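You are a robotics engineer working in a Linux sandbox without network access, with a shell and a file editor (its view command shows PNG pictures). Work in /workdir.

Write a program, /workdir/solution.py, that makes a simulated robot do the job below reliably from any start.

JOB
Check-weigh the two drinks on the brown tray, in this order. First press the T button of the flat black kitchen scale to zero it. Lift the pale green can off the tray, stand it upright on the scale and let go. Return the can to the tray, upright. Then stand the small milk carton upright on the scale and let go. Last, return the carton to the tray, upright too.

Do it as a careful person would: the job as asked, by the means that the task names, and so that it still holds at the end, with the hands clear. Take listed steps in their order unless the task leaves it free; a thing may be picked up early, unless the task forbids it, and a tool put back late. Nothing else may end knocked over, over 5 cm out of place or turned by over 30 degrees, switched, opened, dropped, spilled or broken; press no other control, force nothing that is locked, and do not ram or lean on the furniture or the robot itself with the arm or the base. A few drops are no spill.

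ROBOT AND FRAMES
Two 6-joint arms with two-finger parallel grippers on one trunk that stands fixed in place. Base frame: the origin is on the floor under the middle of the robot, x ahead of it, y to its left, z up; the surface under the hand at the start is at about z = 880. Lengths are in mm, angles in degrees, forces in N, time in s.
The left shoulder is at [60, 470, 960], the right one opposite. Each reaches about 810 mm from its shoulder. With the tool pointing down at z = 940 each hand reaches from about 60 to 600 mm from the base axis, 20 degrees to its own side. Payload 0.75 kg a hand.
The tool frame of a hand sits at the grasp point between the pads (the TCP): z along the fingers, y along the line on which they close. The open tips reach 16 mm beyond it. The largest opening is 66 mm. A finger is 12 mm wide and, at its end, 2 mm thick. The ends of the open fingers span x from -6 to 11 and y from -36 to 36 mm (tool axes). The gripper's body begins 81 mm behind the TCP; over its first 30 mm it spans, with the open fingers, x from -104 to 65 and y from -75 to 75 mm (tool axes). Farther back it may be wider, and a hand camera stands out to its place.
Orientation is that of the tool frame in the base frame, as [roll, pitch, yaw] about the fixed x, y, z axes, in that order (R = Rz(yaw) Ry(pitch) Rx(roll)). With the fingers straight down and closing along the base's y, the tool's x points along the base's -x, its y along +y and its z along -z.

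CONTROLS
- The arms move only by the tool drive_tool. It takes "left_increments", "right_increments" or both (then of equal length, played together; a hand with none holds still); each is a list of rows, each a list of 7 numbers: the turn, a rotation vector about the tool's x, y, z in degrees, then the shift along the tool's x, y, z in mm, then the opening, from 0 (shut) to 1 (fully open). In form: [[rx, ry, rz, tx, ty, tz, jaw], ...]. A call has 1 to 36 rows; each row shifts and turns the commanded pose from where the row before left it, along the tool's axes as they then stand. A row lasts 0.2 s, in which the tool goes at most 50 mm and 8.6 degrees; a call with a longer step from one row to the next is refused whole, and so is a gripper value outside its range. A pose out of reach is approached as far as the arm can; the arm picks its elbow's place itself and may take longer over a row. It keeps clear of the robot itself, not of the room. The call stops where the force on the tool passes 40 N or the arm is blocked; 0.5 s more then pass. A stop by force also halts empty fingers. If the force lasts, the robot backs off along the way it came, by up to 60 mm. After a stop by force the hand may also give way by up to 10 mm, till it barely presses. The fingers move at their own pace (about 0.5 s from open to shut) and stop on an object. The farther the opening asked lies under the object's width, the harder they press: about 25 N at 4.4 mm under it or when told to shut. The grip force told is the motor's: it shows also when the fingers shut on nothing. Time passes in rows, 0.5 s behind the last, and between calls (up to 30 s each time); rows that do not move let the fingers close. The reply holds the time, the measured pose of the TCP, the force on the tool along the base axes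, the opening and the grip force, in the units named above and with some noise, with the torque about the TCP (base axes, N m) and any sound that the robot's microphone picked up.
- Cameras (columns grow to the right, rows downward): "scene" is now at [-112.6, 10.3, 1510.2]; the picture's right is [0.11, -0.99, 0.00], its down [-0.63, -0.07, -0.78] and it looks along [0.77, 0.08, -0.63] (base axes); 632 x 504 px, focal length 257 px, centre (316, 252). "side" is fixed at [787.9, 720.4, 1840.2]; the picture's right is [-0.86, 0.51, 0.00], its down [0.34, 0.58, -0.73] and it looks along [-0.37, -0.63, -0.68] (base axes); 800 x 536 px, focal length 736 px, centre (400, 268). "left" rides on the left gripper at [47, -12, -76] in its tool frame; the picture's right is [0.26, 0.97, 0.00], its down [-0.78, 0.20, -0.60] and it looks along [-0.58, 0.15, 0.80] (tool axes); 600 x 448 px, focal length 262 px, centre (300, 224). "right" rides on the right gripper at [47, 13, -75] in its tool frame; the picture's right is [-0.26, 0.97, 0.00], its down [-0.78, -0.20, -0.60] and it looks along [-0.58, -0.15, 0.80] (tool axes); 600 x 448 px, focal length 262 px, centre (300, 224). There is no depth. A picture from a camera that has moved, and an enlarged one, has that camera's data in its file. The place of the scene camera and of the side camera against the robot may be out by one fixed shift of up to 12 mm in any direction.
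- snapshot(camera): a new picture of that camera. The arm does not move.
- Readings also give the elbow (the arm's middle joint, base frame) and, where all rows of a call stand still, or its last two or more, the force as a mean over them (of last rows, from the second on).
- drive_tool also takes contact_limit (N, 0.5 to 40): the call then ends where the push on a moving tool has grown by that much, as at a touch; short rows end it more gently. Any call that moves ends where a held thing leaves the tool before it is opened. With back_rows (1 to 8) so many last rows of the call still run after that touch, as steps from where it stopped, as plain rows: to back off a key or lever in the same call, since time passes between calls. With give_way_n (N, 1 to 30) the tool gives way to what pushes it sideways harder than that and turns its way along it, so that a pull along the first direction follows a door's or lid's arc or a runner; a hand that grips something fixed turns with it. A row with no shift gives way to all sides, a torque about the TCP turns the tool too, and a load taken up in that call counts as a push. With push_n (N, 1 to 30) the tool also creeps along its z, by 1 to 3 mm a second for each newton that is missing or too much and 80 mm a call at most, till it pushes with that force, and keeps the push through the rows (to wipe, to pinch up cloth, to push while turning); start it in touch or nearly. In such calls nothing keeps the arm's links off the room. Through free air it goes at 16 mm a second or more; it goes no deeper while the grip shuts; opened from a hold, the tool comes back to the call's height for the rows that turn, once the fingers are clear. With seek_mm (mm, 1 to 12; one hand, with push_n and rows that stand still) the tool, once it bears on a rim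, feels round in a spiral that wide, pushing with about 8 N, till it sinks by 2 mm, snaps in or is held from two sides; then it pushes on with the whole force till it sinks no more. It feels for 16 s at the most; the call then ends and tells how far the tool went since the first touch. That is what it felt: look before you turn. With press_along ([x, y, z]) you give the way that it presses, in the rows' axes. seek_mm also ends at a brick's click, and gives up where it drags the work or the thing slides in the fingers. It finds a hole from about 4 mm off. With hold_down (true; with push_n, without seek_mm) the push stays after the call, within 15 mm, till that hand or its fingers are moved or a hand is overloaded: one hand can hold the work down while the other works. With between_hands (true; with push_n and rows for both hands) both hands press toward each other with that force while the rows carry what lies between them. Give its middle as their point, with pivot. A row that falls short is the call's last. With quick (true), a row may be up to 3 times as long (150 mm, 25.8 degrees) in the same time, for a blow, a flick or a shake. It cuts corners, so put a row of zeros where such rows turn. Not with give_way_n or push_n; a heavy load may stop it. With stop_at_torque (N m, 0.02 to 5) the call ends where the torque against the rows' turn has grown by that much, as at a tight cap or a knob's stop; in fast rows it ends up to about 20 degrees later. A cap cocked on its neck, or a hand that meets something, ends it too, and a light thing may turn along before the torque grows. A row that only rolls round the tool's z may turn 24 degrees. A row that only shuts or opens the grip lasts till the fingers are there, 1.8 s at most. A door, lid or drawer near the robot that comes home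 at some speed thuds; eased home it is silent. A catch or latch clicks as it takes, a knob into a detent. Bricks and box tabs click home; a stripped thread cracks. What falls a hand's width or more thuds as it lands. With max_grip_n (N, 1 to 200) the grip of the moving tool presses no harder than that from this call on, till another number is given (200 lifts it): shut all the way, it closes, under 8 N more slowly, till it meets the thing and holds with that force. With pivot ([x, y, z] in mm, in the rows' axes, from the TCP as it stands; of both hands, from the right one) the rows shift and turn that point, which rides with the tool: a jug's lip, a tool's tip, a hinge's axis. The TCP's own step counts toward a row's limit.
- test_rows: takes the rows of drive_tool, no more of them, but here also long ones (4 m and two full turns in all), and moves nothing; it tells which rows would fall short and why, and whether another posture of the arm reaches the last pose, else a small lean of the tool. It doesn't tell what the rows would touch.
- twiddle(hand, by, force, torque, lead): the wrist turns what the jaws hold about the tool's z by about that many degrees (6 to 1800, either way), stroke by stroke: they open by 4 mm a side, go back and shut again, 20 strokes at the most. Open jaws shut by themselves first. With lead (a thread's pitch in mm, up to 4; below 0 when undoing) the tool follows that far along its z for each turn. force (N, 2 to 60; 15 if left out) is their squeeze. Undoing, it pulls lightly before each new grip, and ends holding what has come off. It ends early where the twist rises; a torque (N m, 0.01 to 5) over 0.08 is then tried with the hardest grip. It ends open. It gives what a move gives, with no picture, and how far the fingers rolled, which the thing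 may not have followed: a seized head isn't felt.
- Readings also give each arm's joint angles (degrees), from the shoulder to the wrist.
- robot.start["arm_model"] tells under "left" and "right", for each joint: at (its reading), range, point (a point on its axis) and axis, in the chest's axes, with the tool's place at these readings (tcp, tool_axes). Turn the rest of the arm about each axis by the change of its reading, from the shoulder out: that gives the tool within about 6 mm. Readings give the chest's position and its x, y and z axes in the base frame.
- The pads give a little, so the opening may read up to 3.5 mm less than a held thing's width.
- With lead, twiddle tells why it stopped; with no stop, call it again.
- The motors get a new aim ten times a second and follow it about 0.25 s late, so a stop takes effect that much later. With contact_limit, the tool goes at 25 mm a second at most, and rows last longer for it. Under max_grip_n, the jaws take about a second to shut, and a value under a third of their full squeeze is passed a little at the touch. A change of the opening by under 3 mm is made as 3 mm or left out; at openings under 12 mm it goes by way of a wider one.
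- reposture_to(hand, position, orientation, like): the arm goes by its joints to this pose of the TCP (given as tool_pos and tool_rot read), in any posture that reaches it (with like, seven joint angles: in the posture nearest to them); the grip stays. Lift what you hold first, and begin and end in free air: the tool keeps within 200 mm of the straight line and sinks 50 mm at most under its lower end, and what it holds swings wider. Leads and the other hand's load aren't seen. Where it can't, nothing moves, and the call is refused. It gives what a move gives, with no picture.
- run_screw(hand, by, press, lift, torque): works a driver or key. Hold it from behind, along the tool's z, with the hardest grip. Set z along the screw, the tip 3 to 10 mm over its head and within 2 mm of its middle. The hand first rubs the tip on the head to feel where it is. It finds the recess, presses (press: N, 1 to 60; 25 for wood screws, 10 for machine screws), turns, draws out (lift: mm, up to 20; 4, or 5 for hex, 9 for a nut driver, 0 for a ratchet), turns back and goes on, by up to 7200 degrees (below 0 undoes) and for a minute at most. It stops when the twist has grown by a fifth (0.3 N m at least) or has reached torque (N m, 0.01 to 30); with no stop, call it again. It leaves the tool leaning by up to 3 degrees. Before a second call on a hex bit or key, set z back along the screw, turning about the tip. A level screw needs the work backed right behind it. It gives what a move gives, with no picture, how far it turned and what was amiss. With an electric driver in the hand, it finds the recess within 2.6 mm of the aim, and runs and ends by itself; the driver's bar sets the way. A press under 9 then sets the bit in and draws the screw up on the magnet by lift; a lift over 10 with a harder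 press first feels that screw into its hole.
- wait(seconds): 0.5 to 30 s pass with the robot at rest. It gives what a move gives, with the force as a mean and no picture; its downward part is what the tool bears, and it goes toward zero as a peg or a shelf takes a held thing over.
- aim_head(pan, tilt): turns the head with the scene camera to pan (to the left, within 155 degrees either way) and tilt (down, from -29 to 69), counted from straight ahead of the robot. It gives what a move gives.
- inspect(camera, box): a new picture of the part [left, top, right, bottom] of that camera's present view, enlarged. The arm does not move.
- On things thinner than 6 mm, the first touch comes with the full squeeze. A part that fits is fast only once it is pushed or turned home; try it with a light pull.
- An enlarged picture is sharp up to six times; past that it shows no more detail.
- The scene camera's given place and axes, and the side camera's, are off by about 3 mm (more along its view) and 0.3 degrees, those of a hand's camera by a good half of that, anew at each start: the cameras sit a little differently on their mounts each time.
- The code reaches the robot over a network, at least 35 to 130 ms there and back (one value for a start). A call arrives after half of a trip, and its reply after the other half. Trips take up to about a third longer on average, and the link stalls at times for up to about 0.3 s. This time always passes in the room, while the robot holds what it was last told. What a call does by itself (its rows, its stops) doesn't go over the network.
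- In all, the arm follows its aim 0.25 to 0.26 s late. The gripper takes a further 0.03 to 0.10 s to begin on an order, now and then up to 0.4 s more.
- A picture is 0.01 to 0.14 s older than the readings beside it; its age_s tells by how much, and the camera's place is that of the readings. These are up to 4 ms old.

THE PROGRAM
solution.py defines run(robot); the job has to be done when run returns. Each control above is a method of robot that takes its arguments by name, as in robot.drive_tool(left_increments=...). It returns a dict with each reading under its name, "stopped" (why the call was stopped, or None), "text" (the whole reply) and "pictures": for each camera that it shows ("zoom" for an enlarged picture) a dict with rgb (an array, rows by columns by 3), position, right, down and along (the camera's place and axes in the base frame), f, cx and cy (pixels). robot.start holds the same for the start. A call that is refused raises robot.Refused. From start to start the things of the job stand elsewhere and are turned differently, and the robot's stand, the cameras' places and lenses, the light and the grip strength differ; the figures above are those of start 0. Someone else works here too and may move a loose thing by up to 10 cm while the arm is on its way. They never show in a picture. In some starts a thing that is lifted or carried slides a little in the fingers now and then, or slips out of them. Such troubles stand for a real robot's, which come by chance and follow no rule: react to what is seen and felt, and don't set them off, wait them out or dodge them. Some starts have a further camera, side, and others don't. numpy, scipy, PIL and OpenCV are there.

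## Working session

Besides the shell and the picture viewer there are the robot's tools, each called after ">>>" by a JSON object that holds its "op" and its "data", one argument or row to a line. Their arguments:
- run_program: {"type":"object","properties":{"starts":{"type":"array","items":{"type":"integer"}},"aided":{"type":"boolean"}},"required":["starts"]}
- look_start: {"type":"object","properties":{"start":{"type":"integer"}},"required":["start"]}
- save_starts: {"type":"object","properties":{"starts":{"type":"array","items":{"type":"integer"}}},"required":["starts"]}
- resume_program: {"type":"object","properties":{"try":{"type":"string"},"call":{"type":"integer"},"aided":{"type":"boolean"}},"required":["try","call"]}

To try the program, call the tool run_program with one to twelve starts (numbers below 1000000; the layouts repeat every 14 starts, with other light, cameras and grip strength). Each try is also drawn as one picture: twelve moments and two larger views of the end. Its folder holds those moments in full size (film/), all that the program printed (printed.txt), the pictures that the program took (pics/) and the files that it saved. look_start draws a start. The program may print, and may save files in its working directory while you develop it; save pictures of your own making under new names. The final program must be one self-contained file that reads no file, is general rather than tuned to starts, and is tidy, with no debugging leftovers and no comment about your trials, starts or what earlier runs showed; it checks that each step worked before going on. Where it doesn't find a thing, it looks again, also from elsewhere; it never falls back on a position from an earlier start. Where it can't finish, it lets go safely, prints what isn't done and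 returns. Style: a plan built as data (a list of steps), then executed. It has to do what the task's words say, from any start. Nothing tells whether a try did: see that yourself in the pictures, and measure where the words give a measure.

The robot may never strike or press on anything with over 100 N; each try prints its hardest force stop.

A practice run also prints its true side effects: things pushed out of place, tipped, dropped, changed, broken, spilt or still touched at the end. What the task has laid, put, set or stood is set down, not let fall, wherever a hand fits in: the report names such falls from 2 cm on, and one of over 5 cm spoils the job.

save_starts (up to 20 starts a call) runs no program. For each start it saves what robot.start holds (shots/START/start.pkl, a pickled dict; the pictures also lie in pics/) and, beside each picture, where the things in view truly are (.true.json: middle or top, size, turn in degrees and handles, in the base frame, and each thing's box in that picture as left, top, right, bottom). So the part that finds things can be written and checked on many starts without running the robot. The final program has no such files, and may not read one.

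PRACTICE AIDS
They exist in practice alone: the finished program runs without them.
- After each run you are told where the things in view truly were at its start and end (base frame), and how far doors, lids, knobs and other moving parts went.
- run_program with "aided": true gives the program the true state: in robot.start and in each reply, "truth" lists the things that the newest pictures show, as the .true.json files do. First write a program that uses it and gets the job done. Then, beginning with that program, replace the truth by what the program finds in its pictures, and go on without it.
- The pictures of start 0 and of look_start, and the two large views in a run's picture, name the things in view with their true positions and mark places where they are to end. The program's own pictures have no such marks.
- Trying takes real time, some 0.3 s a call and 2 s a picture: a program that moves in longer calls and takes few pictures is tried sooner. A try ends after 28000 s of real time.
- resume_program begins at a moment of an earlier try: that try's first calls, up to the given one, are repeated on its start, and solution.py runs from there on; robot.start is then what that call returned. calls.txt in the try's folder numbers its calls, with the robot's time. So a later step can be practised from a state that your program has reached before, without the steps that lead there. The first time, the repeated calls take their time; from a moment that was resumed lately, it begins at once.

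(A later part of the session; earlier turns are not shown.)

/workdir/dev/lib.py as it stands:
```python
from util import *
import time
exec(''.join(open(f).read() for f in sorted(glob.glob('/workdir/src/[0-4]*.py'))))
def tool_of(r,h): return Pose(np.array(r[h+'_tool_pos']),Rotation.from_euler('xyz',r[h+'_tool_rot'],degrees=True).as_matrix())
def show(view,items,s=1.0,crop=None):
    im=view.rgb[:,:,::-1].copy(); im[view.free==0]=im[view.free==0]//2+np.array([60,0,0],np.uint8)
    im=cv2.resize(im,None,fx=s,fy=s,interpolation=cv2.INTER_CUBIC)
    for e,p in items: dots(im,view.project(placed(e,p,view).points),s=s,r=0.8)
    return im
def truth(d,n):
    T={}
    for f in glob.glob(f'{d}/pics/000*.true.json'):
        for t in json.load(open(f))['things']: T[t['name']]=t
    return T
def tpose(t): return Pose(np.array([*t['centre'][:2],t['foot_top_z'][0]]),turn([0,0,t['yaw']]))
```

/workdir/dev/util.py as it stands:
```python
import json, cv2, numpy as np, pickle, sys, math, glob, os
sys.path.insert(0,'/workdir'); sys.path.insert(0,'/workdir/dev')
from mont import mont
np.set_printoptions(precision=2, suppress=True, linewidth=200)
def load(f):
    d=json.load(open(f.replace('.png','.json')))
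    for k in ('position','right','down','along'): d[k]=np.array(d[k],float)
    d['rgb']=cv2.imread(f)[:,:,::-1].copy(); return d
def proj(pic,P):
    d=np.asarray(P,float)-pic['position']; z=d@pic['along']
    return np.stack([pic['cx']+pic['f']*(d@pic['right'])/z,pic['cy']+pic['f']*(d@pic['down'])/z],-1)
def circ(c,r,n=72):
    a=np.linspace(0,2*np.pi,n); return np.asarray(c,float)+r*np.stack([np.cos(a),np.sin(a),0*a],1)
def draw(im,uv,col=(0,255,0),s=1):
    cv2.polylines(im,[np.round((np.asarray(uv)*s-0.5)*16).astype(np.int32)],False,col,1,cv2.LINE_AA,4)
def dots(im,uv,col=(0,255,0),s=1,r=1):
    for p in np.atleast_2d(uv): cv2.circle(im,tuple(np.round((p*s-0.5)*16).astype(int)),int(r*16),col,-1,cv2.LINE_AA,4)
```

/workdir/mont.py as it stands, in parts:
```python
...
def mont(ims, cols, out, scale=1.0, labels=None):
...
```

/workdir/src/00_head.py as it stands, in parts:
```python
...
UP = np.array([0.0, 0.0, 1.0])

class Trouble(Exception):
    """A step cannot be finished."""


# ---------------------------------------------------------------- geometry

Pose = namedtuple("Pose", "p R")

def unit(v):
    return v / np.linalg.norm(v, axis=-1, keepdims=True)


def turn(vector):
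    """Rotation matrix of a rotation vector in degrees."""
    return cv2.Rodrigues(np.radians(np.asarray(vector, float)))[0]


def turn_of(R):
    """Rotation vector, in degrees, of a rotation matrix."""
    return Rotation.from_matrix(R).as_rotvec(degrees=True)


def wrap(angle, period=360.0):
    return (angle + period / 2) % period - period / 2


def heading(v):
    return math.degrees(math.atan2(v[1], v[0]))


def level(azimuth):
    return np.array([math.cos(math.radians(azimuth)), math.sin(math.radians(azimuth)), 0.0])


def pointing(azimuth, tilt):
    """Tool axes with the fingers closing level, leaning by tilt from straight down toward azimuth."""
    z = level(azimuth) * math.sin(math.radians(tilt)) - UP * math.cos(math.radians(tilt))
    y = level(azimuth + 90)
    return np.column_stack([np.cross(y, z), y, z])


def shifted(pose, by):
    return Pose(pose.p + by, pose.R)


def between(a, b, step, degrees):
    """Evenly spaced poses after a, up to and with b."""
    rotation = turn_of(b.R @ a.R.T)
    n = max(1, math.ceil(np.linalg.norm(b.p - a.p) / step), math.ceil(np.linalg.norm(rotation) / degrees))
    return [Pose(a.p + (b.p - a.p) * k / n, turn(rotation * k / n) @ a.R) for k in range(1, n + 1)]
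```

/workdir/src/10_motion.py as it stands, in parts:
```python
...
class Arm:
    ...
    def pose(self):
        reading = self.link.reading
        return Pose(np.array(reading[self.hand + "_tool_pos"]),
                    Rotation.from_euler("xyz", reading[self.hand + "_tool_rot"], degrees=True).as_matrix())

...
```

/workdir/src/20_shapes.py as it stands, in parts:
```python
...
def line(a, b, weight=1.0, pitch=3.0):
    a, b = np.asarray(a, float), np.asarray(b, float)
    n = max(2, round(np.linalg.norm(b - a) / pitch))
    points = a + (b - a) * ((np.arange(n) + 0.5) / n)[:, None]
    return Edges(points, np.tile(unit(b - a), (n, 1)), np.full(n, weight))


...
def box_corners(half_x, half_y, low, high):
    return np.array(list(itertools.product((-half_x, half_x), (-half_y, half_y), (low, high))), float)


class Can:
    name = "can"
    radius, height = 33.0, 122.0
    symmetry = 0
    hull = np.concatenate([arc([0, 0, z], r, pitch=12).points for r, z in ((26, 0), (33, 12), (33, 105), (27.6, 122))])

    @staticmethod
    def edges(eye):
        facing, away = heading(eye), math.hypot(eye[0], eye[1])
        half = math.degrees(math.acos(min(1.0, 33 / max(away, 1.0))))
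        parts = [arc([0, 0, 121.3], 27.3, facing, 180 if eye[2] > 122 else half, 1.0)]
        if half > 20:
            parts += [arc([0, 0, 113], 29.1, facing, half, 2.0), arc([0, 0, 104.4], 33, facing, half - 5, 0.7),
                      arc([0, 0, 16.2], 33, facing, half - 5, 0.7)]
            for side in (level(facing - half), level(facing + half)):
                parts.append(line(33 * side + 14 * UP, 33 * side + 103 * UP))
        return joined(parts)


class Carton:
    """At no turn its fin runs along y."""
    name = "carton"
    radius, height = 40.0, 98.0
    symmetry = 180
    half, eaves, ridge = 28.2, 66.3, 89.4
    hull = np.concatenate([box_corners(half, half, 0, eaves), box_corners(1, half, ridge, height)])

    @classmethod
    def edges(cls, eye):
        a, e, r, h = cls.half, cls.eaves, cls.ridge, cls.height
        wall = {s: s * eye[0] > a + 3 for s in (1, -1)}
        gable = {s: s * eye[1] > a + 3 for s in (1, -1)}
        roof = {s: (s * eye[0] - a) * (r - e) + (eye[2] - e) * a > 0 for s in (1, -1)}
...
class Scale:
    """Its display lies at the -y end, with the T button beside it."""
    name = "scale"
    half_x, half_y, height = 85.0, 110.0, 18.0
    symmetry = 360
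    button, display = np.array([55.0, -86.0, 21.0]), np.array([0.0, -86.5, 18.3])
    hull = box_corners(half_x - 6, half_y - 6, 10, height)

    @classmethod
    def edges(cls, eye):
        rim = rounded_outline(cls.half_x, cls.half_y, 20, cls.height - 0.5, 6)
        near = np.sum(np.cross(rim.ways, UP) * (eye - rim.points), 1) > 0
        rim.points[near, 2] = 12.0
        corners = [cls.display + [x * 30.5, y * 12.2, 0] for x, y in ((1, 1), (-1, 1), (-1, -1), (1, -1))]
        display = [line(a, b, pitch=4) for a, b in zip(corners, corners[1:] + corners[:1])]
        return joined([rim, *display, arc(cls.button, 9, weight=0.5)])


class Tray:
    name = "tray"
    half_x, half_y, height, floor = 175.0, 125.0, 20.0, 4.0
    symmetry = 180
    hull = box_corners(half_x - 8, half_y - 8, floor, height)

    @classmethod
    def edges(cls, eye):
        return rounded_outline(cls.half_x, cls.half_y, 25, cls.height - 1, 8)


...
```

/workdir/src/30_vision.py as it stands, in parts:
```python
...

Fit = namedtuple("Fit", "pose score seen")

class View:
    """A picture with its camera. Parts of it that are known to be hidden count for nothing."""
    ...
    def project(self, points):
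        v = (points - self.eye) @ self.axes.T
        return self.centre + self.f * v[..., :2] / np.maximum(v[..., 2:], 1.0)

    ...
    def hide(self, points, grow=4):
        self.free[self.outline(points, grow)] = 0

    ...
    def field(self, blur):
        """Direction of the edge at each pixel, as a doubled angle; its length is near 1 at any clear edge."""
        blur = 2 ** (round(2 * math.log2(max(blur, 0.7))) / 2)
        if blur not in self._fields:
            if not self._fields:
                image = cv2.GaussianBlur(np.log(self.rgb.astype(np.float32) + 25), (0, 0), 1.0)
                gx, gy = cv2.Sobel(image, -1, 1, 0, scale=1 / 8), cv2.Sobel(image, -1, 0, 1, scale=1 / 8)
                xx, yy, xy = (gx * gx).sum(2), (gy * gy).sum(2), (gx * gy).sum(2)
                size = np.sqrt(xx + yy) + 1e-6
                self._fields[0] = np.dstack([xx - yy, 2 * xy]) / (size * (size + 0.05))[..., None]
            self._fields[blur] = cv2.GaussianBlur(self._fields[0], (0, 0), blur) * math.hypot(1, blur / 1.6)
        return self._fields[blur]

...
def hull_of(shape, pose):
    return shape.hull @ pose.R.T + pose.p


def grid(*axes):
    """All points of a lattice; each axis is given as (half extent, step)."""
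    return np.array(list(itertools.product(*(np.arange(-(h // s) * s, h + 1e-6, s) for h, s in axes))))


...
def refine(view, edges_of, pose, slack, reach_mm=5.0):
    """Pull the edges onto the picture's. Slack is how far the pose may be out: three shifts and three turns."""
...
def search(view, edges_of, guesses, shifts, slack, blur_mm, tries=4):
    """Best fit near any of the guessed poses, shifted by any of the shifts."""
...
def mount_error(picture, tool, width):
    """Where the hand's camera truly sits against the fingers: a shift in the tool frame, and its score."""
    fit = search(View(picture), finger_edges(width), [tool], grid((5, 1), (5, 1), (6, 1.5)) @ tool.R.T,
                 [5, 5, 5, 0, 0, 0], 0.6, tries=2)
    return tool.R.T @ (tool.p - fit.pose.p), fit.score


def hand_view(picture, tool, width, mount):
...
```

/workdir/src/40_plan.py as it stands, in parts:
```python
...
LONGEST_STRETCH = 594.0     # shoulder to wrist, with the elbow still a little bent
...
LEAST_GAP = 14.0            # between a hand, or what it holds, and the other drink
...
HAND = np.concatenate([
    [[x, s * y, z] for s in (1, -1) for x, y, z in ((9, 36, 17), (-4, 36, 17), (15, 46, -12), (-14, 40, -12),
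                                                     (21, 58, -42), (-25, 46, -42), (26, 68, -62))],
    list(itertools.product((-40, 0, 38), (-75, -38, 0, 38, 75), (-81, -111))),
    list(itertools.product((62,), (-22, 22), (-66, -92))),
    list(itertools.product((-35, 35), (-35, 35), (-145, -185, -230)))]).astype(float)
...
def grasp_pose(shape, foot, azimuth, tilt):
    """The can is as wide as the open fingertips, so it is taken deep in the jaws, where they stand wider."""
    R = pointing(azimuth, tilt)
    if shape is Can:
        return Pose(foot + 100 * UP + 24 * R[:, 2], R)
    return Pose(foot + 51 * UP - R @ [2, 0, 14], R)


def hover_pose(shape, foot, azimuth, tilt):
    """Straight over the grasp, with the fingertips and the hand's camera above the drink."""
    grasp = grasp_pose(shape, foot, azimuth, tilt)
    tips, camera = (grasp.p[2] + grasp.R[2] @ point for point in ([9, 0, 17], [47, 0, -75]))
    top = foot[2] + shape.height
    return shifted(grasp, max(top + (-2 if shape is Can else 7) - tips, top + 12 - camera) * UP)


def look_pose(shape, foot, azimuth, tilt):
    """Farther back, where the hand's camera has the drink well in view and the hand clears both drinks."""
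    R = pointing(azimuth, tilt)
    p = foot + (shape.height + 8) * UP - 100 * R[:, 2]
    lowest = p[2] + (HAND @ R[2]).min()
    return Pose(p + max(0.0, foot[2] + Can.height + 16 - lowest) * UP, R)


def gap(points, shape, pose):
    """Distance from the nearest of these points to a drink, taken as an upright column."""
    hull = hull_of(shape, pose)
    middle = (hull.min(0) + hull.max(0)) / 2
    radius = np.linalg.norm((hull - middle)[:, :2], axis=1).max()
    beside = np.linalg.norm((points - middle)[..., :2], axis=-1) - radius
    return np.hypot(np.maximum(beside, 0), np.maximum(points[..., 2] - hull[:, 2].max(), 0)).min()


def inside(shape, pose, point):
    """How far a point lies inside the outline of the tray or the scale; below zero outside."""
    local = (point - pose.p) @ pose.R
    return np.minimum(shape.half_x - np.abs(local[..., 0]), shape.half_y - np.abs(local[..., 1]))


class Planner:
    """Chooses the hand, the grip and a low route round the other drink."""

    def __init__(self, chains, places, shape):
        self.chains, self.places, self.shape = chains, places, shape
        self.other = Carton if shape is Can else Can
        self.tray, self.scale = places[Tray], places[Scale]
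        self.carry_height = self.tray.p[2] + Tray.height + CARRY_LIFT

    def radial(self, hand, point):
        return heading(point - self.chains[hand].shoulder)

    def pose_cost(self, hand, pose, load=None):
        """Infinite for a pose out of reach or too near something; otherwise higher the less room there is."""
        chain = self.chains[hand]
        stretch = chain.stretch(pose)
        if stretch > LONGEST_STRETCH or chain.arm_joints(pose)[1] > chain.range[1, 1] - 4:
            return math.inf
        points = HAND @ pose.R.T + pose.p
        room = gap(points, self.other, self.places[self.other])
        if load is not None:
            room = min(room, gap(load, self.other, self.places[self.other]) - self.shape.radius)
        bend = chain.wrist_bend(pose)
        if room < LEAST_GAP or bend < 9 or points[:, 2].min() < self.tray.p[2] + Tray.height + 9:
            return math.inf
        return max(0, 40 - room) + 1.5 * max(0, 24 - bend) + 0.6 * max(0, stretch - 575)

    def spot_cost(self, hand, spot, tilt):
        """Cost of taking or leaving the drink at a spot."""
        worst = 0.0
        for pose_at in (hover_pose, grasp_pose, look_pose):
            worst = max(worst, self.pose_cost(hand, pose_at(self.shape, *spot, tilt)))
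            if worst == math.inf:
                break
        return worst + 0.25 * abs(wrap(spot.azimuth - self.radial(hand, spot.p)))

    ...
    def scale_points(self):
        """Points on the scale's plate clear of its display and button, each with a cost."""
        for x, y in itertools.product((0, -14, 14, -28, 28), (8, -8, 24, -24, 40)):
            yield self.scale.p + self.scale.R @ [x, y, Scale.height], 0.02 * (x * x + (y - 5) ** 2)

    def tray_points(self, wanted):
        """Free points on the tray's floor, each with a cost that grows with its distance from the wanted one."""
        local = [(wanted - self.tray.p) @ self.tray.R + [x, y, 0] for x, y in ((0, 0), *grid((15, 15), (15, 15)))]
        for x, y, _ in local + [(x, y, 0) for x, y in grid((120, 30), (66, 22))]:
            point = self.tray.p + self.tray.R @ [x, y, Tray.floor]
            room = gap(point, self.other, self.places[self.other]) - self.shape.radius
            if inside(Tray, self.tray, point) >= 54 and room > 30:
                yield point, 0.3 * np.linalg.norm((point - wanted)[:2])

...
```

```bash
cd /workdir && cat > dev/t15.py <<'E'
from lib import *
N={Can:'empty soda can',Carton:'chocolate milk carton',Scale:'kitchen scale',Tray:'mess tray'}
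ims=[]
for s in (42,44,45,48,53):
    d=f'runs/010_start{s}'; T,_=pickle.load(open(d+'/state.pkl','rb'))
    v=View(load(d+'/pics/006_zoom.png')); items=[]; out=f'{s}'
    for sh in (Tray,Carton,Can):
        tp=tpose(T[N[sh]]); 
        if sh is Carton: tp=Pose(tp.p,tp.R@turn([0,0,90]))
        t0=time.time()
        if sh is Tray: f=search(v,sh.edges,[tp],grid((30,3),(30,3),(0,1)),[30,30,0,0,0,10],2); c=f.pose.p+[0,0,4]
        else:
            gs=[Pose(c,turn([0,0,a])) for a in range(0,max(1,sh.symmetry),12)]
            f=search(v,sh.edges,gs,grid((180,3),(130,3),(0,1)),[30,30,0,0,0,10 if sh.symmetry else 0],1.5)
            items.append((sh.edges,f.pose))
            v.hide(hull_of(sh,f.pose),2)
            g=search(v,Can.edges,[Pose(c,np.eye(3))],grid((180,3),(130,3),(0,1)),[30,30,0,0,0,0],1.5) if sh is Can else f
            out+=' (next %.2f %.2f)'%(g.score,g.seen)
        out+=f' | {sh.name} {f.score:.2f} {(f.pose.p-tp.p)[:2].round()} {wrap(turn_of(f.pose.R@tp.R.T)[2],sh.symmetry or 1):.0f} {time.time()-t0:.1f}s'
    print(out); v.free[:]=1
    if s in (42,44,45):
        ims.append(show(v,items,1.5)[100:500,230:800])
        L=cv2.GaussianBlur(np.log(v.rgb.astype(np.float32)+10),(0,0),2)
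        g=(2*L[...,1]-L[...,0]-L[...,2]); ims.append(cv2.resize(cv2.applyColorMap(np.clip(128+g*300,0,255).astype(np.uint8),cv2.COLORMAP_JET),None,fx=.9,fy=.8))
mont(ims[0::2]+ims[1::2],3,'v/a.png',1,['']*6)
E
python3 dev/t15.py
```

```text
42 | tray 0.46 [7. 1.] -0 0.1s (next 0.59 1.00) | carton 0.59 [13.  3.] 0 1.5s (next 0.50 0.21) | can 0.53 [15. -1.] -0 0.4s
44 | tray 0.43 [9. 5.] -0 0.1s (next 0.60 1.00) | carton 0.60 [14.  7.] 1 1.5s (next 0.34 0.25) | can 0.56 [16.  5.] 0 0.4s
45 | tray 0.54 [13. -0.] 0 0.1s (next 0.59 1.00) | carton 0.59 [13.  1.] 1 1.5s (next 0.40 0.23) | can 0.58 [13. -1.] 0 0.4s
48 | tray 0.51 [2. 3.] 0 0.1s (next 0.59 1.00) | carton 0.59 [5. 5.] 2 1.7s (next 0.22 0.78) | can 0.57 [8. 4.] -0 0.4s
53 | tray 0.49 [11.  4.] -0 0.1s (next 0.61 1.00) | carton 0.61 [10.  6.] 1 1.5s (next 0.36 0.24) | can 0.55 [12.  4.] 0 0.4s
```

View /workdir/v/a.png

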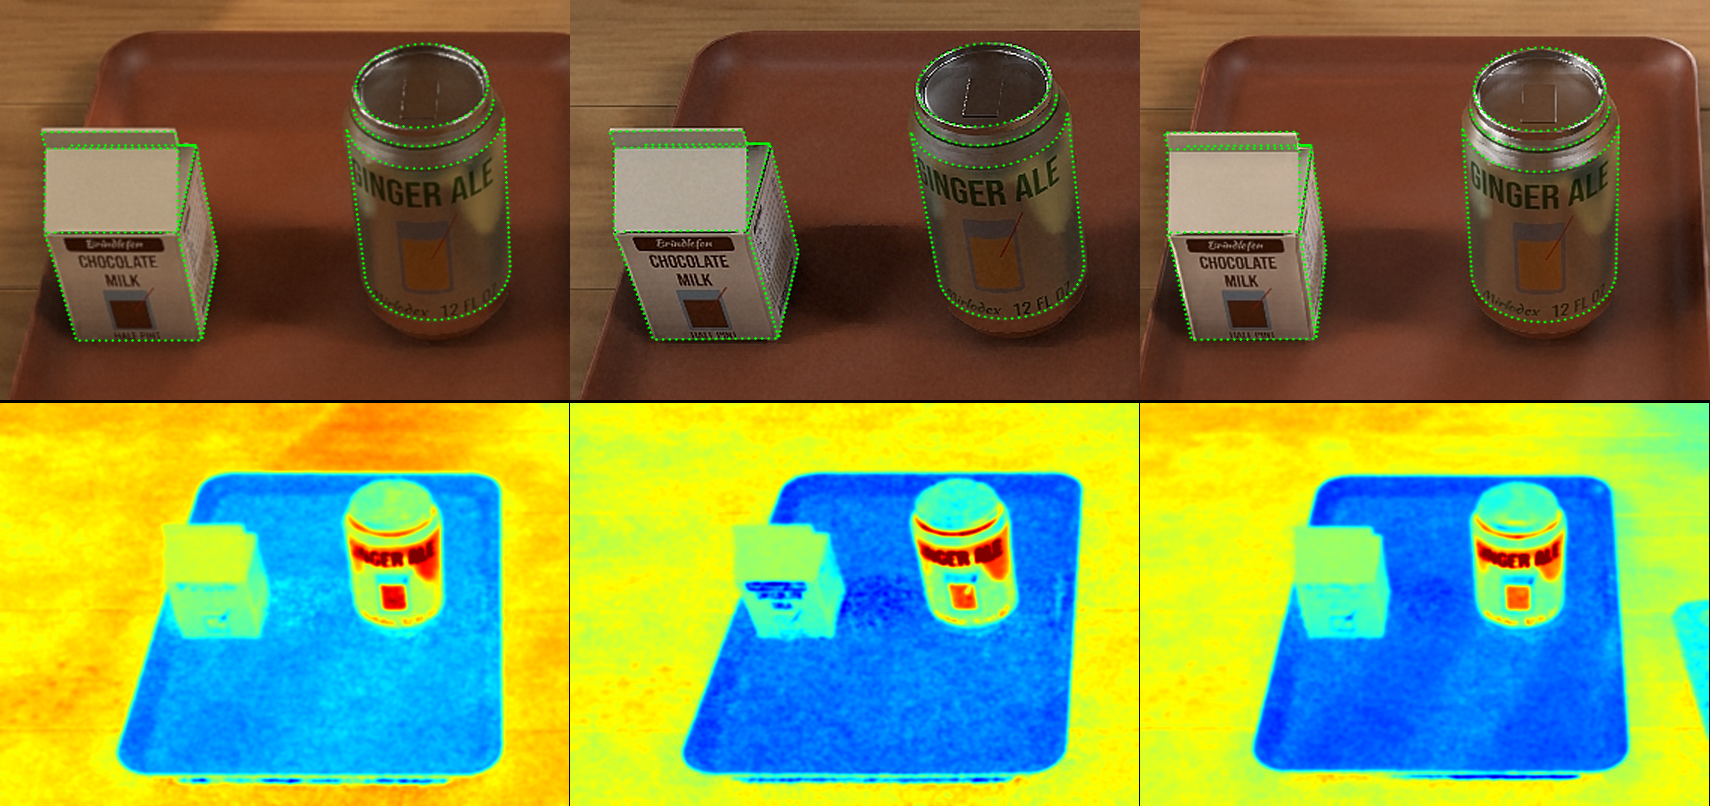

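```bash
cd /workdir && python3 - <<'E'
s=open('src/30_vision.py').read()
s=s.replace("""                image = cv2.GaussianBlur(np.log(self.rgb.astype(np.float32) + 25), (0, 0), 1.0)
""","""                image = cv2.GaussianBlur(np.log(self.rgb.astype(np.float32) + 25), (0, 0), 1.0)
                image += COLOUR_GAIN * cv2.GaussianBlur(image - image.mean(2, keepdims=True), (0, 0), 0.8)
""").replace('Fit = namedtuple','COLOUR_GAIN = 2.0           # edges between hues count for more than edges between shades\n\nFit = namedtuple')
open('src/30_vision.py','w').write(s)
E
cat > dev/t16.py <<'E'
import lib
from lib import *
N={Can:'empty soda can',Carton:'chocolate milk carton',Scale:'kitchen scale',Tray:'mess tray'}
SH={s.name:s for s in N}
for gain in (0,2,4):
    lib.COLOUR_GAIN=gain; res={}
    for d in [f'runs/009_start{s}' for s in range(28,40,2)]+[f'runs/010_start{s}' for s in (42,44,45,48,53)]:
        T=pickle.load(open(d+'/state.pkl','rb'))[0]; v=View(load(d+'/pics/006_zoom.png'))
        for sh in (Tray,Scale,Carton,Can):
            if sh is Scale and '010' in d: continue
            tp=tpose(T[N[sh]])
            if sh is Carton: tp=Pose(tp.p,tp.R@turn([0,0,90]))
            f=search(v,sh.edges,[tp],grid((24,2),(14,2),(0,1)),[30,30,0,0,0,10 if sh.symmetry else 0],1.5); res.setdefault((d[5:8],sh.name),[]).append(f.score)
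            if sh is Can:
                sh_=grid((150,3),(110,3),(0,1)); sh_=sh_[np.linalg.norm(sh_-(f.pose.p-tpose(T[N[Tray]]).p)*[1,1,0],axis=1)>35]
                g=search(v,sh.edges,[Pose(tpose(T[N[Tray]]).p+[0,0,4],np.eye(3))],sh_,[30,30,0,0,0,0],1.5); res.setdefault((d[5:8],'false can'),[]).append(g.score)
    for s in (45,48):
        rec,start=pickle.load(open(f'runs/011_start{s}/state.pkl','rb'))
        for h,name,pic,tool,q,mount,pose in rec:
            tool=Pose(*tool); pose=Pose(*pose); sh=SH[name]; v=hand_view(pic,tool,66,mount)
            gs=[Pose(pose.p,turn([0,0,a])@pose.R) for a in ((-5,0,5) if sh.symmetry else (0,))]
            f=search(v,sh.edges,gs,grid((40,4),(40,4),(20,4)),[20,20,20,4,4,6 if sh.symmetry else 0],2.0,tries=6); res.setdefault(('hand',name),[]).append(f.score)
    print(gain,{k:'%.2f-%.2f-%.2f'%(min(v),np.mean(v),max(v)) for k,v in res.items()})
E
python3 dev/t16.py
```

```text
0 {('009', 'tray'): '0.49-0.55-0.58', ('009', 'scale'): '0.67-0.69-0.70', ('009', 'carton'): '0.56-0.56-0.57', ('009', 'can'): '0.31-0.33-0.35', ('009', 'false can'): '0.31-0.31-0.32', ('010', 'tray'): '0.43-0.49-0.55', ('010', 'carton'): '0.59-0.59-0.61', ('010', 'can'): '0.53-0.56-0.58', ('010', 'false can'): '0.25-0.26-0.27', ('hand', 'can'): '0.45-0.53-0.58', ('hand', 'carton'): '0.28-0.58-0.66', ('hand', 'scale'): '0.52-0.66-0.76'}
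2 {('009', 'tray'): '0.55-0.60-0.62', ('009', 'scale'): '0.70-0.71-0.72', ('009', 'carton'): '0.59-0.60-0.60', ('009', 'can'): '0.40-0.43-0.47', ('009', 'false can'): '0.32-0.33-0.34', ('010', 'tray'): '0.47-0.52-0.60', ('010', 'carton'): '0.62-0.63-0.65', ('010', 'can'): '0.61-0.63-0.65', ('010', 'false can'): '0.26-0.28-0.29', ('hand', 'can'): '0.50-0.59-0.65', ('hand', 'carton'): '0.32-0.61-0.67', ('hand', 'scale'): '0.55-0.69-0.77'}
4 {('009', 'tray'): '0.58-0.62-0.64', ('009', 'scale'): '0.71-0.73-0.74', ('009', 'carton'): '0.61-0.62-0.62', ('009', 'can'): '0.43-0.47-0.51', ('009', 'false can'): '0.33-0.35-0.36', ('010', 'tray'): '0.49-0.55-0.62', ('010', 'carton'): '0.64-0.66-0.67', ('010', 'can'): '0.65-0.67-0.68', ('010', 'false can'): '0.27-0.30-0.31', ('hand', 'can'): '0.52-0.61-0.68', ('hand', 'carton'): '0.33-0.63-0.68', ('hand', 'scale'): '0.58-0.71-0.78'}
```

```bash
cd /workdir && sed -i 's/^COLOUR_GAIN = 2.0 /COLOUR_GAIN = 3.0 /' src/30_vision.py && python3 - <<'E'
s=open('src/00_head.py').read()
s=s.replace('''class Trouble(Exception):
    """A step cannot be finished."""
''','''class Trouble(Exception):
    """A step cannot be finished."""


class Setback(Trouble):
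    """One attempt at a step has failed; another may work."""
''')
s=s.replace('''def between(''','''def compose(frame, pose):
    return Pose(frame.p + frame.R @ pose.p, frame.R @ pose.R)


def relative(frame, pose):
    return Pose(frame.R.T @ (pose.p - frame.p), frame.R.T @ pose.R)


def apart(a, b):
    """Level distance between two points."""
    return math.hypot(a[0] - b[0], a[1] - b[1])


def between(''')
open('src/00_head.py','w').write(s)
E
cat > src/10_motion.py <<'E'
# ---------------------------------------------------------------- the arms

JOINTS = [0, 1, 3, 4, 5, 6]         # of the seven that are told, these move
FULL_OPENING = 66.0


class Link:
    """Passes calls to the robot; keeps the newest readings and counts the clicks that were heard."""

    def __init__(self, robot):
        self.robot, self.reading, self.clicks = robot, robot.start, 0

    def call(self, name, **arguments):
        reply = getattr(self.robot, name)(**arguments)
        if "left_tool_pos" in reply:
            self.reading = reply
        self.clicks += sum(line.startswith("heard") and "click" in line for line in reply["text"].splitlines())
        return reply

    def picture(self, camera):
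        return self.call("snapshot", camera=camera)["pictures"][camera]


class Chain:
    """Kinematics of one arm, from the model that the robot tells."""

    def __init__(self, start, hand):
        model = start["arm_model"][hand]
        chest, axes = np.array(start["chest position"]), np.array(start["chest axes"])
        self.at = np.array(model["at"])[JOINTS]
        self.range = np.array(model["range"])[JOINTS]
        self.points = chest + np.array(model["point"])[JOINTS] @ axes
        self.axes = unit(np.array(model["axis"])[JOINTS] @ axes)
        self.shoulder, elbow, wrist = self.points[[1, 2, 4]]
        self.upper, self.fore = np.linalg.norm(elbow - self.shoulder), np.linalg.norm(wrist - elbow)
        self.hand = np.linalg.norm(chest + np.array(model["tcp"]) @ axes - wrist)
        self.rest = self._arm_angles(wrist)
        self.waist_sense = np.sign(self.axes[0, 2])

    def wrist(self, pose):
        return pose.p - pose.R[:, 2] * self.hand

    def stretch(self, pose):
        return np.linalg.norm(self.wrist(pose) - self.shoulder)

    def _arm_angles(self, wrist):
        """Heading, lean of the upper arm and bend of the elbow that bring the wrist there."""
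        v = wrist - self.shoulder
        d = np.linalg.norm(v)
        inner = math.acos(np.clip((self.upper ** 2 + d * d - self.fore ** 2) / (2 * self.upper * d), -1, 1))
        bend = math.acos(np.clip((d * d - self.upper ** 2 - self.fore ** 2) / (2 * self.upper * self.fore), -1, 1))
        return np.array([heading(v), math.degrees(math.acos(v[2] / d) - inner), math.degrees(bend)])

    def arm_joints(self, pose):
        """The three joints that place the wrist."""
        change = wrap(self._arm_angles(self.wrist(pose)) - self.rest)
        return self.at[:3] + change * [self.waist_sense, 1, 1]

    def limbs(self, pose):
        """Directions of the elbow's axis, the upper arm and the forearm."""
        azimuth, lean, bend = self._arm_angles(self.wrist(pose))
        upper, fore = (level(azimuth) * math.sin(a) + UP * math.cos(a) for a in np.radians([lean, lean + bend]))
        return level(azimuth + 90), upper, fore

    def wrist_angles(self, pose):
        """Bend between the forearm and the tool (singular at zero), and the forearm's roll."""
        across, _, fore = self.limbs(pose)
        z = pose.R[:, 2]
        return math.degrees(math.acos(np.clip(fore @ z, -1, 1))), heading([z @ np.cross(across, fore), z @ across])

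    def joint_lines(self, pose):
        """The six joints' axes, and a point on each."""
        across, upper, fore = self.limbs(pose)
        z, wrist = pose.R[:, 2], self.wrist(pose)
        return (np.array([UP, across, across, fore, unit(np.cross(fore, z) + 1e-9 * across), z]),
                np.array([self.shoulder, self.shoulder, self.shoulder + self.upper * upper, wrist, wrist, wrist]))

    def offset(self, pose, change):
        """The pose after the first three joints have turned on by change."""
        axes, points = self.joint_lines(pose)
        for joint in (2, 1, 0):
            R = turn(axes[joint] * change[joint] * (self.waist_sense if joint == 0 else 1))
            pose = Pose(points[joint] + R @ (pose.p - points[joint]), R @ pose.R)
        return pose

    def within_reach(self, pose):
        """The pose, drawn in toward the shoulder if the arm would have to be straight."""
        v = self.wrist(pose) - self.shoulder
        allowed = math.sqrt(max((self.upper + self.fore - 4) ** 2 - v[2] ** 2, 0))
        return shifted(pose, -max(0.0, math.hypot(v[0], v[1]) - allowed) * level(heading(v)))

    def swing(self, a, b):
        """Poses from a to b on the way round the shoulder, which keeps the wrist in reach and unwound."""
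        ends = []
        for pose in (a, b):
            wrist = self.wrist(pose) - self.shoulder
            back = turn(-heading(wrist) * UP)
            ends.append((heading(wrist), Pose(back @ wrist, back @ pose.R)))
        (first, near), (last, far) = ends
        n = math.ceil(max(np.linalg.norm(b.p - a.p) / 30, np.linalg.norm(turn_of(b.R @ a.R.T)) / 5, 1))
        poses = []
        for share in np.arange(1, n + 1) / n:
            round_by = turn((first + share * wrap(last - first)) * UP)
            R = round_by @ turn(share * turn_of(far.R @ near.R.T)) @ near.R
            poses.append(Pose(self.shoulder + round_by @ (near.p + share * (far.p - near.p)) + R[:, 2] * self.hand, R))
        return poses


class Bearings:
    """Where a hand truly is against its readings, learnt from what its camera sees of things whose place is known.

    The unknowns are an offset of each joint and a shift of the head's camera.
    """
    SPREAD = np.array([1.0, 0.7, 0.6, 2.5, 2.0, 2.0, 9.0, 9.0, 5.0])

    def __init__(self, chain):
        self.chain, self.offsets, self.sightings = chain, np.zeros(9), []

    @property
    def shift(self):
        return self.offsets[6:]

    def slopes(self, read, point):
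        """Shift of a point that rides with the hand, and the hand's turn, for a unit of each unknown."""
        axes, points = self.chain.joint_lines(read)
        return np.block([[np.cross(np.radians(axes), point - points).T, np.eye(3)], [axes.T, np.zeros((3, 3))]])

    def true(self, read):
        error = self.slopes(read, read.p) @ self.offsets
        return Pose(read.p + error[:3], turn(error[3:]) @ read.R)

    def read(self, true):
        read = true
        for _ in range(4):
            error = self.slopes(read, read.p) @ self.offsets
            read = Pose(true.p - error[:3], turn(-error[3:]) @ true.R)
        return read

    def add(self, read, seen, known, turn_counts):
        """At this reading a frame was seen at one pose, and is known to be at another."""
        weights = np.array([0.25, 0.25, 0.33, 0.8, 0.8, 0.7 * turn_counts])
        miss = np.r_[known.p - seen.p, turn_of(known.R @ seen.R.T)]
        self.sightings.append((self.slopes(read, seen.p) * weights[:, None], miss * weights))
        trust = np.ones(len(self.sightings))
        for _ in range(6):
            normal = np.diag(self.SPREAD ** -2.0) + sum(t * A.T @ A for t, (A, _) in zip(trust, self.sightings))
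            self.offsets = np.linalg.solve(normal, sum(t * A.T @ b for t, (A, b) in zip(trust, self.sightings)))
            trust = np.array([1 / (1 + np.sum((b - A @ self.offsets) ** 2) / 9) ** 2 for A, b in self.sightings])


class Arm:
    """Moves one hand. The joints stick, so each is commanded ahead by the lag it has shown in that direction."""

    def __init__(self, link, hand):
        self.link, self.hand = link, hand
        self.chain = Chain(link.reading, hand)
        self.bearings = Bearings(self.chain)
        self.command, self.command_known = self.read, False
        self.jaw = 1.0
        self.learnt = np.zeros((3, 2))          # correction of the lag: joint by direction (falling, rising)

    def reading(self, name):
        return self.link.reading[f"{self.hand}_{name}"]

    @property
    def read(self):
        """The tool's pose as the motors tell it."""
        return Pose(np.array(self.reading("tool_pos")),
                    Rotation.from_euler("xyz", self.reading("tool_rot"), degrees=True).as_matrix())

    @property
    def pose(self):
        """The tool's pose in the room."""
        return self.bearings.true(self.read)

    @property
    def width(self):
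        return self.reading("gripper_width")

    def lags(self, read):
        """Lag of each arm joint in both directions; the shoulder's grows with the weight it holds out."""
        lift = np.interp(apart(self.chain.wrist(read), self.chain.shoulder), [150, 410, 540], [0.7, 1.5, 2.4])
        return np.array([[-0.15, 0.15], [-lift, 0.4], [-0.35, 0.35]]) + self.learnt

    def drive(self, commands, **options):
        """Play these commanded poses, a row each."""
        rows, poses, last = [], [], self.command
        for command in commands:
            for pose in between(last, self.chain.within_reach(command), 46, 8):
                step = relative(last, pose)
                rows.append([float(v) for v in (*turn_of(step.R), *step.p, self.jaw)])
                poses.append(pose)
                last = pose
        for first in range(0, len(rows), 36):
            batch = rows[first:first + 36]
            stopped = self.link.call("drive_tool", **{self.hand + "_increments": batch}, **options)["stopped"]
            if stopped:
                self.command, self.command_known = self.read, False
                raise Setback(f"the {self.hand} arm was stopped: {stopped}")
            self.command = poses[first + len(batch) - 1]

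    def follow(self, waypoints, step=25.0, degrees=5.0, settle=True):
        """Go through these poses in the room on straight lines; settling takes the strain off the joints."""
        path = [self.pose]
        for waypoint in waypoints:
            path += between(path[-1], waypoint, step, degrees)
        path = [self.read] + [self.chain.within_reach(self.bearings.read(pose)) for pose in path[1:]]
        joints = [self.chain.arm_joints(read) for read in path]
        sense, turned_at, commands = np.zeros(3), joints[0].copy(), []
        for read, q in zip(path[1:], joints[1:]):
            moved = np.abs(q - turned_at) > 0.04
            sense[moved], turned_at[moved] = np.sign(q - turned_at)[moved], q[moved]
            lags = self.lags(read)
            commands.append(self.chain.offset(read, lags.mean(1) + sense * (lags[:, 1] - lags[:, 0]) / 2))
        slack = [self.chain.offset(path[-1], lags.mean(1))] if settle else []
        self.drive(commands + [commands[-1]] * 2 + slack)
        short = np.clip(joints[-1] - self.chain.arm_joints(self.read), -0.6, 0.6)
        for joint in np.flatnonzero(sense):
            self.learnt[joint, int(sense[joint] > 0)] += 0.8 * short[joint]

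    def travel(self, pose):
        """A longer move through free air."""
        self.follow(self.chain.swing(self.pose, pose), step=40, degrees=7)

    def reset_command(self):
        """Name the commanded pose outright; after a stop it is not known exactly. In free air only."""
        self.command = self.read
        self.link.call("reposture_to", hand=self.hand, position=self.reading("tool_pos"),
                       orientation=self.reading("tool_rot"), like=self.reading("joint angles"))
        self.command_known, self.learnt = True, np.zeros((3, 2))

    def set_jaws(self, opening, force=200, rows=5):
        self.jaw = opening
        self.drive([self.command] * rows, max_grip_n=force)

    def bearing_force(self):
        """Upward force on the resting tool, with the joints' friction in it."""
        return self.reading("mean force")[2]

    def sink(self, depth):
        """Command the tool lower, from where it was last commanded."""
        lower = shifted(self.command, -depth * UP)
        self.drive(between(self.command, lower, 2.0, 5) + [lower] * 3)


E
python3 - <<'E'
s=open('/workdir/src/40_plan.py').read()
a=s.index('def look_pose'); b=s.index('def gap')
s=s[:a]+'''def look_pose(shape, foot, azimuth, tilt):
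    """Farther back, where the hand's camera has the whole drink in view and the hand is high over both drinks."""
    R = pointing(azimuth, min(tilt, 50))
    return Pose(foot + (shape.height + 8) * UP - (105 if shape is Can else 130) * R[:, 2], R)


def posture_cost(arm, pose):
    """Infinite for a pose that the arm cannot take with ease; otherwise higher the nearer it is to that."""
    chain, pose = arm.chain, shifted(pose, -arm.bearings.shift)
    stretch = chain.stretch(pose)
    if stretch > LONGEST_STRETCH or chain.arm_joints(pose)[1] > chain.range[1, 1] - 4:
        return math.inf
    bend, roll = chain.wrist_angles(pose)
    if bend < 14 or abs(roll) > 120:
        return math.inf
    return 1.5 * max(0, 26 - bend) + 0.3 * max(0, abs(roll) - 75) + 0.6 * max(0, stretch - 575)


'''+s[b:]
s=s.replace('''    def __init__(self, chains, places, shape):
        self.chains, self.places, self.shape = chains, places, shape''','''    def __init__(self, arms, places, shape):
        self.arms, self.places, self.shape = arms, places, shape''')
s=s.replace("self.chains[hand].shoulder","self.arms[hand].chain.shoulder")
a=s.index('        chain = self.chains[hand]'); b=s.index('    def spot_cost')
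s=s[:a]+'''        cost = posture_cost(self.arms[hand], pose)
        if cost == math.inf:
            return cost
        points = HAND @ pose.R.T + pose.p
        room = gap(points, self.other, self.places[self.other])
        if load is not None:
            room = min(room, gap(load, self.other, self.places[self.other]) - self.shape.radius)
        if room < LEAST_GAP or points[:, 2].min() < self.tray.p[2] + Tray.height + 9:
            return math.inf
        return cost + max(0, 40 - room)

'''+s[b:]
s=s.replace("inside(Tray, self.tray, point) >= 54","inside(Tray, self.tray, point) >= 58")
s=s.rstrip()+'''

    def relay(self, pose, points):
        """The first of two carries, by way of a spot on the tray, where one hand cannot reach both ends."""
        stops = [point for point, _ in self.tray_points(self.tray.p)]
        stops = [min(stops, key=lambda stop: apart(stop, self.tray.p + self.tray.R @ [x, y, 0]))
                 for x, y in grid((110, 55), (60, 60))]
        best = (math.inf, None)
        for stop in stops:
            first = self.leg(pose, [(stop, 0.0)])
            if first and first.cost < best[0]:
                turned = turn((first.route[-1].azimuth - first.grip.azimuth) * UP) @ pose.R
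                second = self.leg(Pose(stop, turned), points)
                if second and first.cost + second.cost < best[0]:
                    best = (first.cost + second.cost, first)
        return best[1]


'''
open('/workdir/src/40_plan.py','w').write(s)

s=open('/workdir/src/20_shapes.py').read()
s=s.replace('''    symmetry = 0
''','''    symmetry = 0
    mark = np.array([0.0, 0.0, 110.0])          # the point that a hand's camera fixes best
''').replace('''    half, eaves, ridge = 28.2''','''    mark = np.array([0.0, 0.0, 70.0])
    half, eaves, ridge = 28.2''').replace('''    hull = box_corners(half_x - 6''','''    top, mark = height, button / 2 + [0, 0, 9]
    hull = box_corners(half_x - 6''').replace('''    half_x, half_y, height, floor = 175.0, 125.0, 20.0, 4.0
''','''    half_x, half_y, height, top = 175.0, 125.0, 20.0, 4.0
''').replace("half_y - 8, floor, height","half_y - 8, top, height")
open('/workdir/src/20_shapes.py','w').write(s)
E
sed -i 's/Tray\.floor/Tray.top/' src/40_plan.py
cat > src/50_room.py <<'E'
# ---------------------------------------------------------------- the room

WORKTOP = 880.0
WORK_AREA = np.array([480.0, 0.0, WORKTOP]), 250.0, 450.0       # middle and half extents of what the arms reach
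HEAD_POSES = [(0, 48), (12, 42), (-12, 54)]
BASES, DRINKS = (Tray, Scale), (Carton, Can)
GOOD_SCORE = {Tray: 0.40, Scale: 0.55, Carton: 0.48, Can: 0.45}


def good(shape, fit, seen=0.5):
    return fit.score >= GOOD_SCORE[shape] and fit.seen >= seen


def turned_poses(pose, angles):
    return [Pose(pose.p, turn(angle * UP) @ pose.R) for angle in angles]


def level_slack(shape):
    return [30, 30, 0, 0, 0, 10 if shape.symmetry else 0]


def arm_parts(arm):
    """Convex parts of an arm, generously, for hiding it in a picture."""
    tool = arm.pose
    in_tool = [HAND[:7], HAND[7:14], box_corners(72, 82, -125, -60), box_corners(45, 45, -210, -110),
               box_corners(55, 45, -170, -60) - [65, 0, 0]]
    joints = arm.chain.wrist(tool), np.array(arm.reading("elbow")), arm.chain.shoulder
    limbs = [np.concatenate([end + box_corners(42, 42, -42, 42) for end in ends]) for ends in zip(joints, joints[1:])]
    return [part @ tool.R.T + tool.p for part in in_tool] + limbs


class Room:
    """Where the tray, the scale and the drinks are, as the head's camera sees them."""

    def __init__(self, link, arms):
        self.link, self.arms = link, arms
        self.places, self.whole = {}, None

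    def aim(self, pan, tilt):
        self.link.call("aim_head", pan=pan, tilt=tilt)
        self.whole = View(self.link.picture("scene"))

    def close_up(self, frame, half_x, half_y, height=100.0):
        """An enlarged picture of a box that stands on this frame."""
        pixels = self.whole.project(box_corners(half_x, half_y, 0, height) @ frame.R.T + frame.p)
        size = np.array(self.whole.rgb.shape[1::-1])
        low = np.clip(pixels.min(0), 0, size - 40)
        box = [int(v) for v in (*low, *np.clip(pixels.max(0), low + 40, size))]
        view = View(self.link.call("inspect", camera="scene", box=box)["pictures"]["zoom"])
        for arm in self.arms.values():
            for part in arm_parts(arm):
                view.hide(part, grow=8)
        return view

    def support(self, point):
        """The base under a point, or None for the bare worktop."""
        return next((base for base in BASES if inside(base, self.places[base], point) > 0), None)

    def stands_on(self, drink, base):
        return inside(base, self.places[base], self.places[drink].p) > 30

    def track_base(self, base, hidden=()):
        """Look for a base round its last place; returns the picture if it was found."""
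        place = self.places[base]
        view = self.close_up(place, base.half_x + 20, base.half_y + 20, 110)
        for points in hidden:
            view.hide(points, grow=8)
        for radius, step, angles in ((12, 2, (-3, 0, 3)), (110, 5, range(-30, 31, 5))):
            fit = search(view, base.edges, turned_poses(place, angles), grid((radius, step), (radius, step), (0, 1)),
                         level_slack(base), 0.65 * step)
            if good(base, fit, 0.4):
                self.places[base] = fit.pose
                return view
        return None

    def find_base(self, base):
        """Find a base wherever it is; returns a close picture of it, or None."""
        before = self.places.get(base)
        view = before and self.track_base(base)
        if view and apart(before.p, self.places[base].p) < 20:
            return view
        middle, half_x, half_y = WORK_AREA
        area = Pose(middle, np.eye(3))
        fit = search(self.close_up(area, half_x, half_y), base.edges, turned_poses(area, range(0, base.symmetry, 10)),
                     grid((half_x - 30, 8), (half_y - 30, 8), (0, 1)), level_slack(base), 5)
        if not good(base, fit):
            return None
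        self.places[base] = fit.pose
        return self.track_base(base)

    def spot_drink(self, drink, view, frame, half_x, half_y):
        """Look for an upright drink on the level of a frame and within a box round it."""
        shifts = grid((half_x, 4), (half_y, 4), (0, 1)) @ frame.R.T
        fit = search(view, drink.edges, turned_poses(frame, range(0, drink.symmetry or 1, 12)), shifts,
                     level_slack(drink), 2)
        if good(drink, fit):
            base = self.support(fit.pose.p)
            foot = WORKTOP + (base.top if base else 0.0)
            ray = fit.pose.p + drink.mark - view.eye
            pose = shifted(fit.pose, ray * (foot - fit.pose.p[2]) / ray[2])
            fit = refine(view, drink.edges, pose, level_slack(drink), 3)
        if good(drink, fit):
            self.places[drink] = fit.pose
        return good(drink, fit)

    def spot_on_base(self, drink, base, view):
        return self.spot_drink(drink, view, shifted(self.places[base], base.top * UP), base.half_x, base.half_y)

    def find_drink(self, drink, views):
        """Find a drink on a base, else anywhere on the worktop."""
        last = self.support(self.places[drink].p) if drink in self.places else Tray
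        if any(self.spot_on_base(drink, base, views[base]) for base in sorted(BASES, key=lambda base: base is not last)):
            return True
        middle, half_x, half_y = WORK_AREA
        tiles = [middle + [x * half_x / 2, y * half_y / 1.5, 0] for y in (0, -1, 1) for x in (-1, 1)]
        for frame in (Pose(tile, np.eye(3)) for tile in tiles):
            extent = half_x / 2, half_y / 3
            if self.spot_drink(drink, self.close_up(frame, extent[0] + 30, extent[1] + 30), frame, *extent):
                return True
        return False

    def missing(self):
        """Find everything afresh; returns the first thing that was not found, or None."""
        views = {}
        for base in BASES:
            views[base] = self.find_base(base)
            if not views[base]:
                return base
        return next((drink for drink in DRINKS if not self.find_drink(drink, views)), None)

    def survey(self):
        """Find everything, with the head turned another way each time that fails."""
        for attempt, head in enumerate(HEAD_POSES):
            if attempt or not self.whole:
                self.aim(*head)
            lost = self.missing()
            if not lost:
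                return
        raise Trouble(f"the {lost.name} cannot be found" + (" standing upright" if lost in DRINKS else ""))

    def glance(self, held, at):
        """Look past a drink in the hand; tells whether anything else has been moved."""
        before = dict(self.places)
        other = Carton if held is Can else Can
        load = hull_of(Can, at)
        views = {base: self.track_base(base, [load]) for base in BASES}
        if views[Tray]:
            self.spot_on_base(other, Tray, views[Tray])
        return any(np.abs(hull_of(shape, self.places[shape]).mean(0) - hull_of(shape, before[shape]).mean(0)).max() > 10
                   for shape in (*BASES, other))


E
cat > src/60_job.py <<'E'
# ---------------------------------------------------------------- the hands

FINGERTIP = np.array([8.0, 0.0, 17.0])      # where the shut fingers touch first when the hand leans
GRIP_FORCE = {Can: 9, Carton: 14}
HELD_WIDTH = {Can: (53.0, 64.5), Carton: (48.0, 61.0)}
TOUCH_FORCE = 3.5
ATTEMPTS = 6


class Hand(Arm):
    """An arm with its camera and its gripper."""

    def __init__(self, link, hand):
        super().__init__(link, hand)
        side = np.sign(self.chain.shoulder[1])
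        self.rest = Pose(self.chain.shoulder + [150, -100 * side, 160], pointing(-25 * side, 0))
        self.mount = mount_error(link.reading["pictures"][hand], self.read, self.width)[0]

    def park(self):
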